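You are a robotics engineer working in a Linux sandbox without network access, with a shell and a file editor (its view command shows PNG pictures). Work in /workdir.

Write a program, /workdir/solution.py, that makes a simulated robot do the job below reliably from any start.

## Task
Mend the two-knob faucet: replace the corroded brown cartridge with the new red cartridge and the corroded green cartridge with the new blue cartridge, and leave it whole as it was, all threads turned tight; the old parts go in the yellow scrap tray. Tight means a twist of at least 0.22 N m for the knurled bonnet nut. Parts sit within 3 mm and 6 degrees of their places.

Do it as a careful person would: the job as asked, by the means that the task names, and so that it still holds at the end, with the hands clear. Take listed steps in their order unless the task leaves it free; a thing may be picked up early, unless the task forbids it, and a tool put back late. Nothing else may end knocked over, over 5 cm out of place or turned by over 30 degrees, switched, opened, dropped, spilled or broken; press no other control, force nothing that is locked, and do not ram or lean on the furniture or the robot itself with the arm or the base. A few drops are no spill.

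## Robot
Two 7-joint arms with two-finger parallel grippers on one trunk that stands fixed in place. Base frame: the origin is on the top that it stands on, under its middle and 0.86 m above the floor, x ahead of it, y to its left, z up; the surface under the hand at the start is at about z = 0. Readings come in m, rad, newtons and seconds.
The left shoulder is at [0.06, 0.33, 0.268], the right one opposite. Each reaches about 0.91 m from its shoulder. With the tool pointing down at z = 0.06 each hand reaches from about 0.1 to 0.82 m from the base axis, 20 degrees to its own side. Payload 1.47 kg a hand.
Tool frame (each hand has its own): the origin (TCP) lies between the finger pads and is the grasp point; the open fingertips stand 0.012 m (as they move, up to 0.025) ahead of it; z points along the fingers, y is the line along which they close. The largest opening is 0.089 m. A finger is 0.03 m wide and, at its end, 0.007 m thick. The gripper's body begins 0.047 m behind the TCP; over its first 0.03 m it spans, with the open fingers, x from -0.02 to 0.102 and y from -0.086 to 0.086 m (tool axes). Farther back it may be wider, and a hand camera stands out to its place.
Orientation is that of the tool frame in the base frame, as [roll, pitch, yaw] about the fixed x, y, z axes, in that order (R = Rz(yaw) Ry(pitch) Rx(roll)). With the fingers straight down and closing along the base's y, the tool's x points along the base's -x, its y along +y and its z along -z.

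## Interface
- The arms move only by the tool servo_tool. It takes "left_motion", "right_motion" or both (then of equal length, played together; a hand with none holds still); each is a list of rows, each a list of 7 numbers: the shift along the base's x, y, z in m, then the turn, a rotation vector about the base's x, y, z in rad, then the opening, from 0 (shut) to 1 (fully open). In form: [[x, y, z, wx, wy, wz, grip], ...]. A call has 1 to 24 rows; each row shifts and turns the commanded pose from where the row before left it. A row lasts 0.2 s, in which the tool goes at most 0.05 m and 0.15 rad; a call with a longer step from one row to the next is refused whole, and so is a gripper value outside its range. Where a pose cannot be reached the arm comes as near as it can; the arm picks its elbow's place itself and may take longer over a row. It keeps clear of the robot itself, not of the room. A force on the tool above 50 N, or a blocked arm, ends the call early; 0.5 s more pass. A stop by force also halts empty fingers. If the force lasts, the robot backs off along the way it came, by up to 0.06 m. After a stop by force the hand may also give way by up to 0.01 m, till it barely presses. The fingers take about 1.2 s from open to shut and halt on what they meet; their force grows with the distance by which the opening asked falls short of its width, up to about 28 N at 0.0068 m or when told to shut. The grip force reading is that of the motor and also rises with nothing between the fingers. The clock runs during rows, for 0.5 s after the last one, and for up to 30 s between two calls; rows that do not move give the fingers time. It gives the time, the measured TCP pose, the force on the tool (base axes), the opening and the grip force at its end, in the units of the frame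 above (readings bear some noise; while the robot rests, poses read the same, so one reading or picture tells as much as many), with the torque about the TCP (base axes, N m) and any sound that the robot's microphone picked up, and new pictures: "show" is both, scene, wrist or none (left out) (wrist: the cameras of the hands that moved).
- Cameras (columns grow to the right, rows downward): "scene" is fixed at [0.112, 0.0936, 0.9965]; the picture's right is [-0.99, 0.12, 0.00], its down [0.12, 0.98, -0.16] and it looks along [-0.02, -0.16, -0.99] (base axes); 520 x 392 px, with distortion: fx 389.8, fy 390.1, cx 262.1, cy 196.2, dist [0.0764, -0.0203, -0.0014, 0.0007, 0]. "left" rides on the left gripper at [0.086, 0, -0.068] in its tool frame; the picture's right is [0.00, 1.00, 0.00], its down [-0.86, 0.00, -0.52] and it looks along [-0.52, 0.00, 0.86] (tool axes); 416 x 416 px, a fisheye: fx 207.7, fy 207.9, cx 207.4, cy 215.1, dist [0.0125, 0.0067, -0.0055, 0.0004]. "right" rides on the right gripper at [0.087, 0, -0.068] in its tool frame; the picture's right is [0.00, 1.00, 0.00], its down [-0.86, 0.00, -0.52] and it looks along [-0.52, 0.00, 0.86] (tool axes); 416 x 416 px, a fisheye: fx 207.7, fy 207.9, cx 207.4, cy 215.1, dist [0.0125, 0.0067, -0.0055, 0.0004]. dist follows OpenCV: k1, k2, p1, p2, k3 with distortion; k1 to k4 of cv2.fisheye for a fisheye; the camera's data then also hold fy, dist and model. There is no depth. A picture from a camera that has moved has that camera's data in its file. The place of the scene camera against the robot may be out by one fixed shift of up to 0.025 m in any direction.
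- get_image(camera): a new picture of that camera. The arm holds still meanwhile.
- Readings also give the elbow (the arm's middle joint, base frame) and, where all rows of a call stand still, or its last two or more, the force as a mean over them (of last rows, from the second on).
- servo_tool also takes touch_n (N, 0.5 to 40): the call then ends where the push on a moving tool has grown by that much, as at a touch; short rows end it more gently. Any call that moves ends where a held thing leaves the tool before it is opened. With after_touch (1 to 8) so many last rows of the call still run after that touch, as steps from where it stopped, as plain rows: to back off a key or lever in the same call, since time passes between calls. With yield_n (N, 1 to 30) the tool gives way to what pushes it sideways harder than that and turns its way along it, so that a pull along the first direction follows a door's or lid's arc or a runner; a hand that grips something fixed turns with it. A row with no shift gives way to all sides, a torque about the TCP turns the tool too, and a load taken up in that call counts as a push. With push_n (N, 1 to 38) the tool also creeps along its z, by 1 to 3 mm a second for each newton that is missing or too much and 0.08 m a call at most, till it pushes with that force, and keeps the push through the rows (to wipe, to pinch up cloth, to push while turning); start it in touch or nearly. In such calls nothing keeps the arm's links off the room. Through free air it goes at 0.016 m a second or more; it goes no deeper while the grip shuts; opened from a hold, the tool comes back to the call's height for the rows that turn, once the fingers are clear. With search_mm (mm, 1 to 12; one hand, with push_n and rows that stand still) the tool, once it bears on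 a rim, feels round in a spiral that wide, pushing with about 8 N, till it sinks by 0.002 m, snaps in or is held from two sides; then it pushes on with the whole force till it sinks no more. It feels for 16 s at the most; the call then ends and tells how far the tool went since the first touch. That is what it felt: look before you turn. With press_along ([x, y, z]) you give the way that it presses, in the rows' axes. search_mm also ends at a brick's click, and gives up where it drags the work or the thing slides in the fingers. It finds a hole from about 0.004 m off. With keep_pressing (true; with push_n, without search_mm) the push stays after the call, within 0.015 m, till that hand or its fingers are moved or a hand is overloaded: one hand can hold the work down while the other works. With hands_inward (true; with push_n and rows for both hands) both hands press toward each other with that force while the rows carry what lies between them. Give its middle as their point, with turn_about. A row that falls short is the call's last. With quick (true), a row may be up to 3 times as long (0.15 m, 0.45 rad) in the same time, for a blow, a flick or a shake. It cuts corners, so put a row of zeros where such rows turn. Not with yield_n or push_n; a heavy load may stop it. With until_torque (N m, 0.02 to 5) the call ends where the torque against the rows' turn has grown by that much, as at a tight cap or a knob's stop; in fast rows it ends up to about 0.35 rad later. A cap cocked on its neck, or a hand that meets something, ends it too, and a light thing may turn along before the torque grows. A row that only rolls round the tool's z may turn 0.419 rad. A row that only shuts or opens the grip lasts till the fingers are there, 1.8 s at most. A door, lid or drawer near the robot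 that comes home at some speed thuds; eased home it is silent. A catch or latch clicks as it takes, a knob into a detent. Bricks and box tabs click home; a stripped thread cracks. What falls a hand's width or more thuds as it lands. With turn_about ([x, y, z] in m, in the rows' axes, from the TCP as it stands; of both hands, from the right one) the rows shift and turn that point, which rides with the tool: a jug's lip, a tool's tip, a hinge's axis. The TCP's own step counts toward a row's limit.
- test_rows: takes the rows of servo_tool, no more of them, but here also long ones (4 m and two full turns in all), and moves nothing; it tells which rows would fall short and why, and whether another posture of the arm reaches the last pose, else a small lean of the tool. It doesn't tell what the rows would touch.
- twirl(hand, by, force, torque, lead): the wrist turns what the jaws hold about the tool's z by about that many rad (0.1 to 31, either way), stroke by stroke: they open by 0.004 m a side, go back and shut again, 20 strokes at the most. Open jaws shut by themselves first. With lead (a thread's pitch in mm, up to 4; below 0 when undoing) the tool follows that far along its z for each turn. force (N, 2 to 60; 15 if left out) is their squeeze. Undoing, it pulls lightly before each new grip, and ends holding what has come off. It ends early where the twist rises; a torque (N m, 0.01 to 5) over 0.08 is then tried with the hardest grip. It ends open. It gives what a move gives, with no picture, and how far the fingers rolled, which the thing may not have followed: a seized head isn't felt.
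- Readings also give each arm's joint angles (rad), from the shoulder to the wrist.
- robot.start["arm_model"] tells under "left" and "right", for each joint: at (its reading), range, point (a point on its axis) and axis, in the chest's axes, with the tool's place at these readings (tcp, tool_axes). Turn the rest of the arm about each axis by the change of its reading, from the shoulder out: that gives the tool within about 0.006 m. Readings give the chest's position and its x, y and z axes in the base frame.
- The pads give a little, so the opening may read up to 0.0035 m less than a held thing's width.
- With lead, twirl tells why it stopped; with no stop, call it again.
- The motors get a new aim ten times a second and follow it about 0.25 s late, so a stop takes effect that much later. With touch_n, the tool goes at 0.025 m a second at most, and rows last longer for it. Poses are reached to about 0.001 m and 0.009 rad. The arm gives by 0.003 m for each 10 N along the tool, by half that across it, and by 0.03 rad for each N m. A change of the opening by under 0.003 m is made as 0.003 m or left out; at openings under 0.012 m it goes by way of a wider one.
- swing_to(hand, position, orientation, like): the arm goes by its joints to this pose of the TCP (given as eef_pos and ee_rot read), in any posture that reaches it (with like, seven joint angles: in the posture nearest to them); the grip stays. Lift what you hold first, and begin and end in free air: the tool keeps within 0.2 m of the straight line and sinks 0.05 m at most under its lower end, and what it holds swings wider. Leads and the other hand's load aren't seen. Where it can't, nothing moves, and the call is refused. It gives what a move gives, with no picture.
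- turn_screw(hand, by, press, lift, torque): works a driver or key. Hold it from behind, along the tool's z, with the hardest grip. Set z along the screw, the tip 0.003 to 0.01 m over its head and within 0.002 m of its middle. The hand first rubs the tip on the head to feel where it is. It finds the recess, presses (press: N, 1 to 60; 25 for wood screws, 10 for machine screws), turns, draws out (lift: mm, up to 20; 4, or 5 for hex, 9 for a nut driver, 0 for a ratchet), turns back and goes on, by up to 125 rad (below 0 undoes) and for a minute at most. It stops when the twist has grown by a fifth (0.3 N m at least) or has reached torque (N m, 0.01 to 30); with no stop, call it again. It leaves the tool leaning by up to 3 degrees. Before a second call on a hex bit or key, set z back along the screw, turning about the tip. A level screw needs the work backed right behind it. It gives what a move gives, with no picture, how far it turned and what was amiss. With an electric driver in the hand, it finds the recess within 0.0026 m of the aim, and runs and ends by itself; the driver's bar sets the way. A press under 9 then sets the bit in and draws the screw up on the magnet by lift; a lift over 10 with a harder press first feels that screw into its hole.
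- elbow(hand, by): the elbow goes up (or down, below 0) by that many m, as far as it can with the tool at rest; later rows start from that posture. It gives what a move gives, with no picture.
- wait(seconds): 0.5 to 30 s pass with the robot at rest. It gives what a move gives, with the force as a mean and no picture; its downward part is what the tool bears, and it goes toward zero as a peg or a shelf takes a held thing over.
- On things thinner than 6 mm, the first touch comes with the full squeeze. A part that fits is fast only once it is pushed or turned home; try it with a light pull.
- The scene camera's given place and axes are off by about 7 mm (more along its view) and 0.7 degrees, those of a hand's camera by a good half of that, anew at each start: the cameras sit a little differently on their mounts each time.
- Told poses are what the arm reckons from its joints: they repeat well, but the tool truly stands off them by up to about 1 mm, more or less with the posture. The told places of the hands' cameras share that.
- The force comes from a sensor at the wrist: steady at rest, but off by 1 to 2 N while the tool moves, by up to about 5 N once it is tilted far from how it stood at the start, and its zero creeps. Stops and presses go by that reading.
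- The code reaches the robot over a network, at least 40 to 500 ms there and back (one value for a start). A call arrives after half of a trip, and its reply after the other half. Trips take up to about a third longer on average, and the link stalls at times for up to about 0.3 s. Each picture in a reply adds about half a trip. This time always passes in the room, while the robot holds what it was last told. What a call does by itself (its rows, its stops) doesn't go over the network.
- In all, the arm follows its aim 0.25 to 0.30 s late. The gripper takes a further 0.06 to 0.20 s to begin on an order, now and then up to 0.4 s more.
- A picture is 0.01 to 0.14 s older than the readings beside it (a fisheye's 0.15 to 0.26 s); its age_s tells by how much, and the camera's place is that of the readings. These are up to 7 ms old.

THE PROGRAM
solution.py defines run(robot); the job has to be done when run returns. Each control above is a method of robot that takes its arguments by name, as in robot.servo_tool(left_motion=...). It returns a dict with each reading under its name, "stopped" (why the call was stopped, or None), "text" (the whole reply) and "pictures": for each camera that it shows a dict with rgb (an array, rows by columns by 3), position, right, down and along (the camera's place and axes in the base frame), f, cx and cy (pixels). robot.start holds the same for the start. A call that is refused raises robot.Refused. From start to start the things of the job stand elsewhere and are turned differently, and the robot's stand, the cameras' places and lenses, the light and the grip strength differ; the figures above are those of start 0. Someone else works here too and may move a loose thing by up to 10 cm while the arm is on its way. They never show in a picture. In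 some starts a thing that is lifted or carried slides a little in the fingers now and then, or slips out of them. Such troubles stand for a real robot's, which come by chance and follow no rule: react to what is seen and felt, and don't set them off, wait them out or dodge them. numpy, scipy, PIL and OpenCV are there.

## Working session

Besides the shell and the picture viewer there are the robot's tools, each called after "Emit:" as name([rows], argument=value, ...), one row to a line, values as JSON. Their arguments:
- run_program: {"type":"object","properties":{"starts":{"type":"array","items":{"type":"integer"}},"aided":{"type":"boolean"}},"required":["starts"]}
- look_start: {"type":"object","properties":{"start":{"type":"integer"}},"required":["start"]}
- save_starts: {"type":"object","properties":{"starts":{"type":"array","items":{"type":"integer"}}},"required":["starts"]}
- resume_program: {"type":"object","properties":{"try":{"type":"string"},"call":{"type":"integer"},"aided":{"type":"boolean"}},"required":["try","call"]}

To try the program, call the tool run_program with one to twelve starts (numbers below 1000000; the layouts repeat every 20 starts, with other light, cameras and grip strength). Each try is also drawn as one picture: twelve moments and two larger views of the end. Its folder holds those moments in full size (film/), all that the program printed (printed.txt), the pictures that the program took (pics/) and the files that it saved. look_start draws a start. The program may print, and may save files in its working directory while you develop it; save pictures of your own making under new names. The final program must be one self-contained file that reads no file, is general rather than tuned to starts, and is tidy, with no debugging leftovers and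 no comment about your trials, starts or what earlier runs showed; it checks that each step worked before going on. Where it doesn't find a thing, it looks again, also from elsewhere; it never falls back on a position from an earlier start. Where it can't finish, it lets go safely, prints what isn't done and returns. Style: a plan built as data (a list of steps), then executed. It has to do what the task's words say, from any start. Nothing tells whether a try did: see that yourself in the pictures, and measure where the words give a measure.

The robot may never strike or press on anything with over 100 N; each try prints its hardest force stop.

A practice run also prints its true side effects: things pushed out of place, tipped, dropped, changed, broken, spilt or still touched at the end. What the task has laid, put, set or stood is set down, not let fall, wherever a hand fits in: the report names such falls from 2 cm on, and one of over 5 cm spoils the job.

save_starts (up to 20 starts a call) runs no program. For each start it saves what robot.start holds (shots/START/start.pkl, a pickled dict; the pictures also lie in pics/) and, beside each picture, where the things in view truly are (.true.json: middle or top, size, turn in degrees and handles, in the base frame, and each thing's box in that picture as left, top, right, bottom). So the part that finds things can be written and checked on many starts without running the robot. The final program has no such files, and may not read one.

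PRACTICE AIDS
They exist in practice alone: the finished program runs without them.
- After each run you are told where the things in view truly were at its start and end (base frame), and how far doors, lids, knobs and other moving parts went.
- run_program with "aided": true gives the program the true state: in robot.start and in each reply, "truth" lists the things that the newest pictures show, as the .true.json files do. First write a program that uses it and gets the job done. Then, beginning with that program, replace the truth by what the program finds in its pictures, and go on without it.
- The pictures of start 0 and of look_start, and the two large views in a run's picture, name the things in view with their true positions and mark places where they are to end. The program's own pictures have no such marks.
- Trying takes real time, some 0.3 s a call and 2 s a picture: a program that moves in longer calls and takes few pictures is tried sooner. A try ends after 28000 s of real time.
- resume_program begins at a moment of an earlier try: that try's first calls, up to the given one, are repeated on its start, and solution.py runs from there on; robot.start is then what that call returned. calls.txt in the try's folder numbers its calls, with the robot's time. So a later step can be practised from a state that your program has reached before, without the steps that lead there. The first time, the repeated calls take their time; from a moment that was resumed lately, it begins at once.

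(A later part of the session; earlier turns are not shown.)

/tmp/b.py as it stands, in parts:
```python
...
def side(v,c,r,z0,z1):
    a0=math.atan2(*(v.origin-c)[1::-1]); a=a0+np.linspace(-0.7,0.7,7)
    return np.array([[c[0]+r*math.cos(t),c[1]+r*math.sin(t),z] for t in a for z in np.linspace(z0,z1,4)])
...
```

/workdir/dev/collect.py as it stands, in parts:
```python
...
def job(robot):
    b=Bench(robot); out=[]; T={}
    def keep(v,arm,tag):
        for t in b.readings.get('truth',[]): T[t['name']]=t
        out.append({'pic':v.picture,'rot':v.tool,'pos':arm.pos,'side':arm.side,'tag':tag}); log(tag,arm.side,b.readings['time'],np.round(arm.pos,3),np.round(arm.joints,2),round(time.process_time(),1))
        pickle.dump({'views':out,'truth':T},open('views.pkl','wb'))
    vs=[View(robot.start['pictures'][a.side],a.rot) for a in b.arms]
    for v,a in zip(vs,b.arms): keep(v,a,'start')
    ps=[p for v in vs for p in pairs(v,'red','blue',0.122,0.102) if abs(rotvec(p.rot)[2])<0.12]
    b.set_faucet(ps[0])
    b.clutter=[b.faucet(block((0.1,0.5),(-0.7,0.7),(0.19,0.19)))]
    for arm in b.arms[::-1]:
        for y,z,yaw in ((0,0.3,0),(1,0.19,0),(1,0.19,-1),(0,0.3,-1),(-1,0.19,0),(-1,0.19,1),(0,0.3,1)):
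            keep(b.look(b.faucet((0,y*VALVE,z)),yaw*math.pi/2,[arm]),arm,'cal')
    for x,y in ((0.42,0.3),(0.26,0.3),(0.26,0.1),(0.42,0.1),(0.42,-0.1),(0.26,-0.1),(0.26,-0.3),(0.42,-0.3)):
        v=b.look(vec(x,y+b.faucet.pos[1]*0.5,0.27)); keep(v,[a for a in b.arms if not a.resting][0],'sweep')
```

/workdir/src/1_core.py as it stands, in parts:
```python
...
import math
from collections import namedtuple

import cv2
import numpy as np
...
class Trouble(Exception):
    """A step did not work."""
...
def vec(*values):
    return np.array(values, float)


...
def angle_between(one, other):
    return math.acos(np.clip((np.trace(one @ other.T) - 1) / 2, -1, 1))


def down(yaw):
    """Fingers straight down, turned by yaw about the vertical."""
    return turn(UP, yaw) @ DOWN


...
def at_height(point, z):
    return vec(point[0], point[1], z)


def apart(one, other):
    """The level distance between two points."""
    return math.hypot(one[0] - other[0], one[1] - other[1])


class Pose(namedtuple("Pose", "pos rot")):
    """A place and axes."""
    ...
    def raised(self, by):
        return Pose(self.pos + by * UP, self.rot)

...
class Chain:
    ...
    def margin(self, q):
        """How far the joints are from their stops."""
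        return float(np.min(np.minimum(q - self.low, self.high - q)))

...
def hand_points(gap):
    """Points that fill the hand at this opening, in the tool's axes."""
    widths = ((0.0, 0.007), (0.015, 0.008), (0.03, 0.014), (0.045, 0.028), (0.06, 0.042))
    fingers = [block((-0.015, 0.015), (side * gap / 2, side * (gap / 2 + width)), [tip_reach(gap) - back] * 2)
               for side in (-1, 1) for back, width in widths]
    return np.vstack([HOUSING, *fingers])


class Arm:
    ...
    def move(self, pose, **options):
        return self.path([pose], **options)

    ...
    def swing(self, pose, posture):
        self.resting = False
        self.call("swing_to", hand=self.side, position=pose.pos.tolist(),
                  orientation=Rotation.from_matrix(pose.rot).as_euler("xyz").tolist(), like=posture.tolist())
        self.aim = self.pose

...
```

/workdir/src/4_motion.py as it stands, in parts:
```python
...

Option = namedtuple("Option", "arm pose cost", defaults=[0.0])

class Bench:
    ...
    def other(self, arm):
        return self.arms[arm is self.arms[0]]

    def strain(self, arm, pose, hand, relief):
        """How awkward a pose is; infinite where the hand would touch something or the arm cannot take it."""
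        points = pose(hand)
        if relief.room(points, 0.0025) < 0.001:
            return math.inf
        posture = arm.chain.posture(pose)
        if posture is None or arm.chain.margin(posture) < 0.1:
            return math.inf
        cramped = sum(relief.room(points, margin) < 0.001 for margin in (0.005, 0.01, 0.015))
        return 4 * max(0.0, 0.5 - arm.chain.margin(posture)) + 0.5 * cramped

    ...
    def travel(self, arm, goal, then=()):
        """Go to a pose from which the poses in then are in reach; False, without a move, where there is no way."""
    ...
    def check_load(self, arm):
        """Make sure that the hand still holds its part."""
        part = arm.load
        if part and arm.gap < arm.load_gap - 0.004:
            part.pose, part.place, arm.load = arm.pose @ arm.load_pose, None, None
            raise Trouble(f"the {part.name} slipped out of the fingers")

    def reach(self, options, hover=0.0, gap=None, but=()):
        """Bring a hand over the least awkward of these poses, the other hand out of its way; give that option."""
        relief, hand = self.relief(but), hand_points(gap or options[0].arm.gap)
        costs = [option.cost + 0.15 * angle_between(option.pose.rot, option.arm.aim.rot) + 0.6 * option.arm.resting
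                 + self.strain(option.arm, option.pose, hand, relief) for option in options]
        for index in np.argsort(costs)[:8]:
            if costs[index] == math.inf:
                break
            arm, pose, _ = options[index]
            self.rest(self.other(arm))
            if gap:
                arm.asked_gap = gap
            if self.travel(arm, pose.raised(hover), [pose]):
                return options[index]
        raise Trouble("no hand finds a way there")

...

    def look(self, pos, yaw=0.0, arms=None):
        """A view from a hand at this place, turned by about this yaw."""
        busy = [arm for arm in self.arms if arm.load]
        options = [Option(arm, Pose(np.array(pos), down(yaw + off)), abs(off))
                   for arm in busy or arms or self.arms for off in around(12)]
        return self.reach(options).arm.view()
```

View /workdir/dev/m.png

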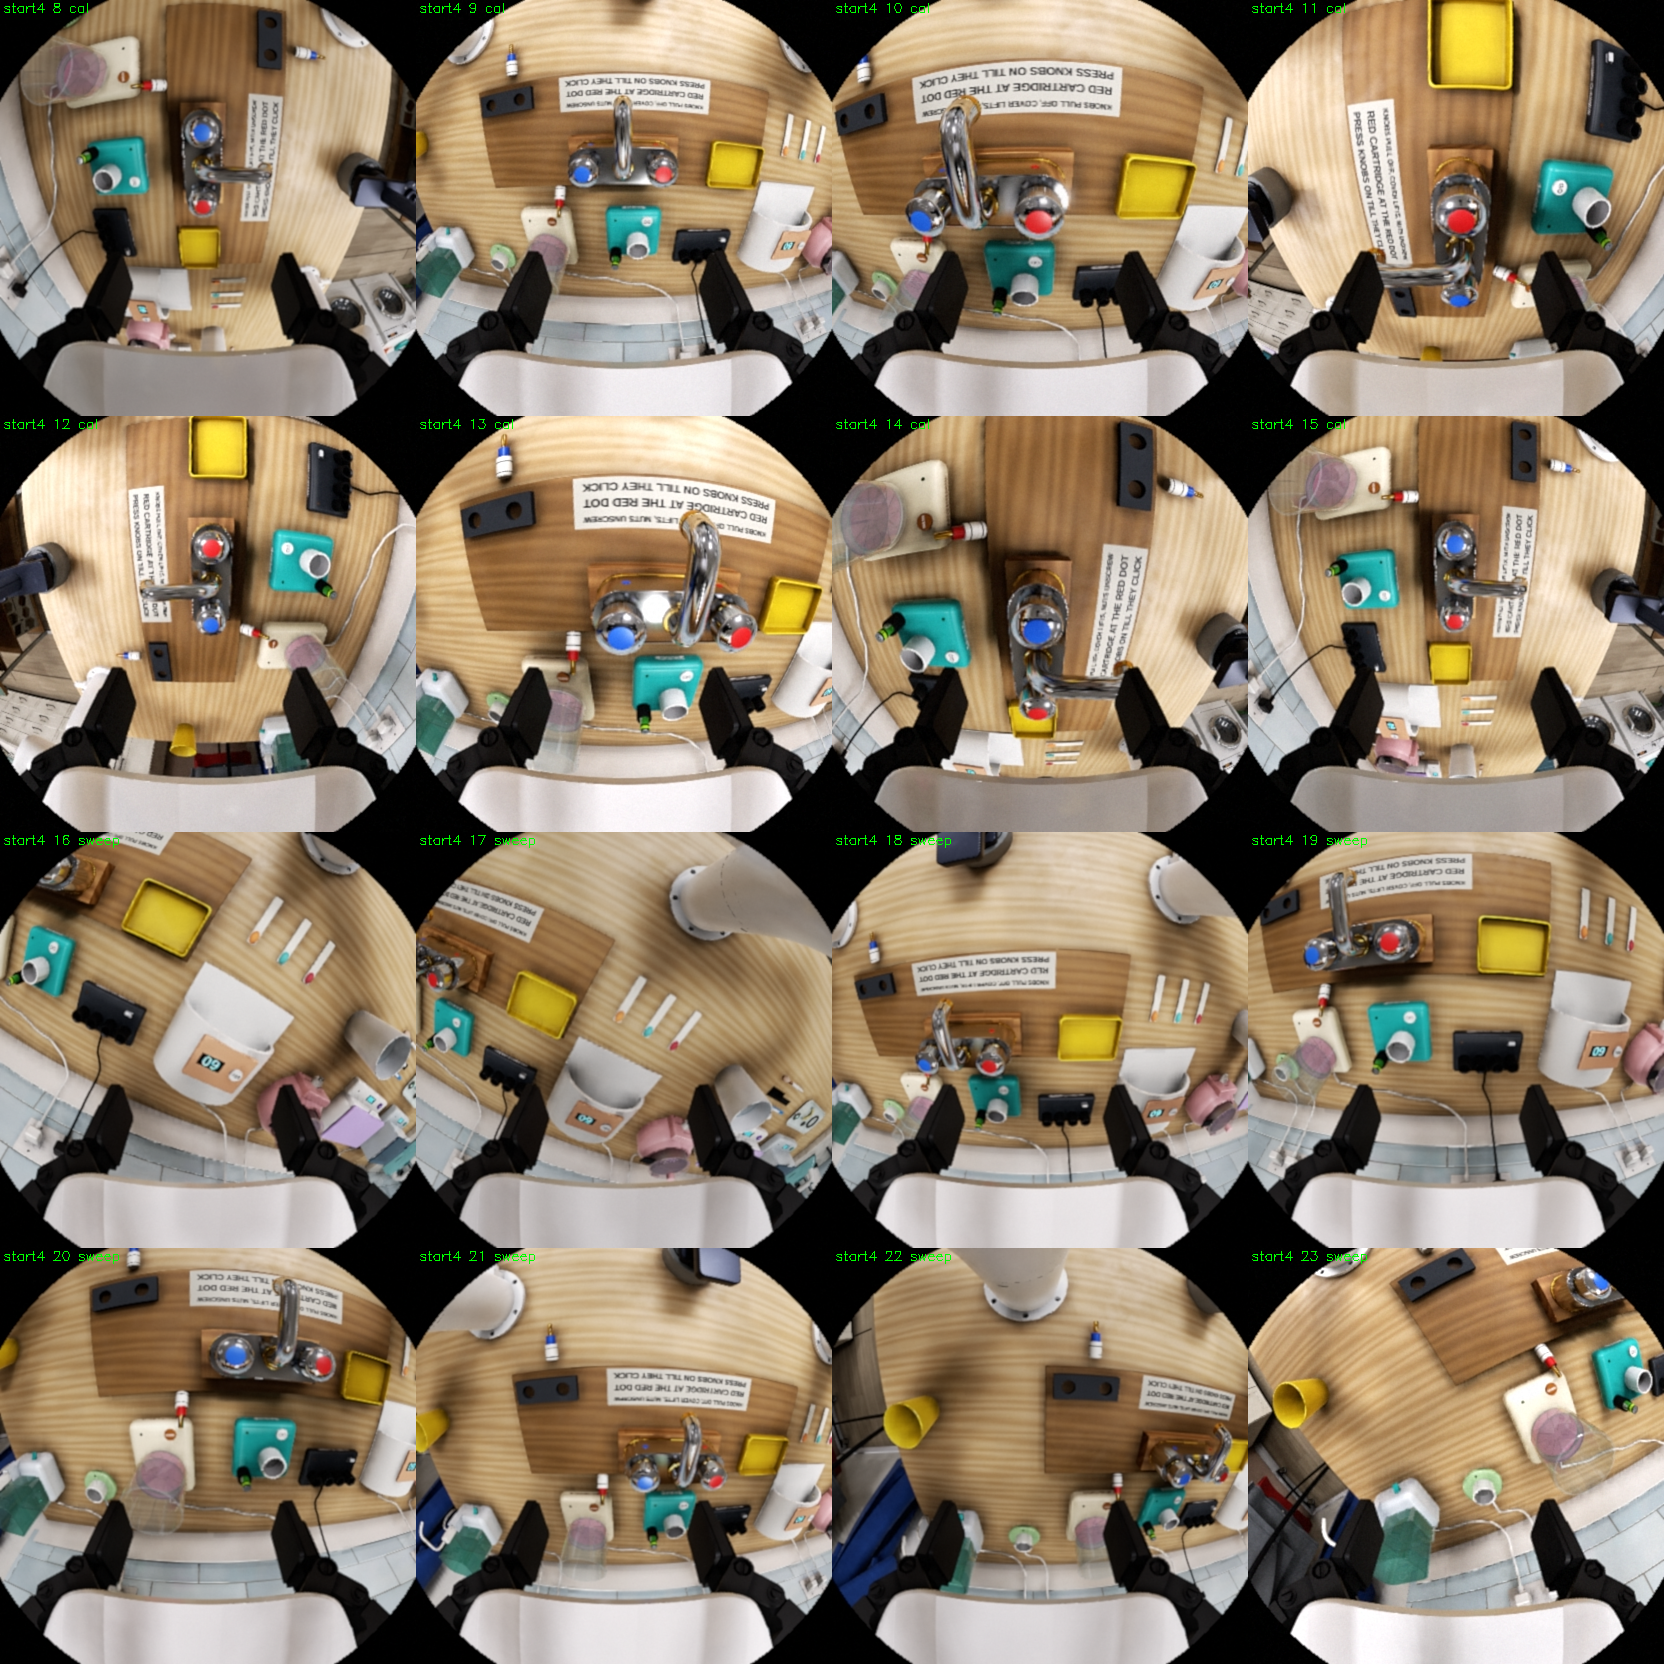

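```bash
cd /workdir/src && python3 - <<'E'
s=open('4_motion.py').read()
a=s.index("    def reach(self"); b=s.index("    def look(self")
s=s[:a]+'''    def swing(self, arm, pose):
        """Rise clear of everything and swing over a pose, into the arm's plain posture."""
        if arm.aim.pos[2] < HIGH:
            arm.move(Pose(at_height(arm.aim.pos, HIGH), arm.aim.rot))
        high = Pose(vec(max(pose.pos[0], 0.24), pose.pos[1], max(pose.pos[2], HIGH)), pose.rot)
        posture = arm.chain.posture(high)
        if posture is not None and arm.pos[2] > HIGH - 0.02:
            with suppress(self.robot.Refused):
                arm.swing(high, posture)
        self.check_load(arm)

    def reach(self, options, hover=0.0, gap=None, but=()):
        """Bring a hand over the least awkward of these poses, the other hand out of its way; give that option."""
        relief, hand = self.relief(but), hand_points(gap or options[0].arm.gap)
        costs = [option.cost + 0.15 * angle_between(option.pose.rot, option.arm.aim.rot) + 0.6 * option.arm.resting
                 + self.strain(option.arm, option.pose, hand, relief) for option in options]
        best = [options[index] for index in np.argsort(costs)[:6] if costs[index] < math.inf]
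        for option in best:
            arm, goal = option.arm, option.pose.raised(hover)
            self.rest(self.other(arm))
            arm.asked_gap = gap or arm.asked_gap
            if not arm.resting and self.travel(arm, goal, [option.pose]):
                return option
            self.swing(arm, goal)
            if self.travel(arm, goal, [option.pose]):
                return option
        raise Trouble("no hand finds a way there")

    def rest(self, arm):
        """Take a hand out to its side."""
        pose = Pose(vec(0.26, arm.sign * 0.58, 0.36), down(arm.sign * 1.9))
        if not arm.resting:
            self.swing(arm, pose)
        arm.resting = apart(arm.pos, pose.pos) < 0.02 or self.travel(arm, pose)

'''+s[b:]
s=s.replace("return 4 * max(0.0, 0.5 - arm.chain.margin(posture)) + 0.5 * cramped","""stretched = max(0.0, apart(pose.pos, arm.chain.points[0]) - 0.45)
        return 4 * max(0.0, 0.5 - arm.chain.margin(posture)) + 0.5 * cramped + 5 * stretched""")
s=s.replace('Option = namedtuple(','HIGH = 0.3              # from here up a hand may swing freely\n\nOption = namedtuple(')
open('4_motion.py','w').write(s)
s=open('1_core.py').read()
s=s.replace("from collections import namedtuple\n","from collections import namedtuple\nfrom contextlib import suppress\n")
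open('1_core.py','w').write(s)
s=open('../dev/collect.py').read()
s=s.replace("((0.42,0.3),(0.26,0.3),(0.26,0.1),(0.42,0.1),(0.42,-0.1),(0.26,-0.1),(0.26,-0.3),(0.42,-0.3))","((0.42,-0.3),(0.26,-0.3),(0.26,-0.1),(0.42,-0.1),(0.42,0.1),(0.26,0.1),(0.26,0.3),(0.42,0.3))")
s=s.replace("((0,0.3,0),(1,0.19,0),(1,0.19,-1),(0,0.3,-1),(-1,0.19,0),(-1,0.19,1),(0,0.3,1))","[(y*-arm.sign,z,w*-arm.sign) for y,z,w in ((0,0.3,1),(-1,0.19,1),(0,0.3,-1),(1,0.19,-1),(1,0.19,0),(-1,0.19,0),(0,0.3,0))]")
open('../dev/collect.py','w').write(s)
E
cd /workdir && cat src/1_core.py src/2_view.py src/3_things.py src/4_motion.py dev/collect.py > solution.py && python3 -c "import solution"
```

```text
(no output)
```

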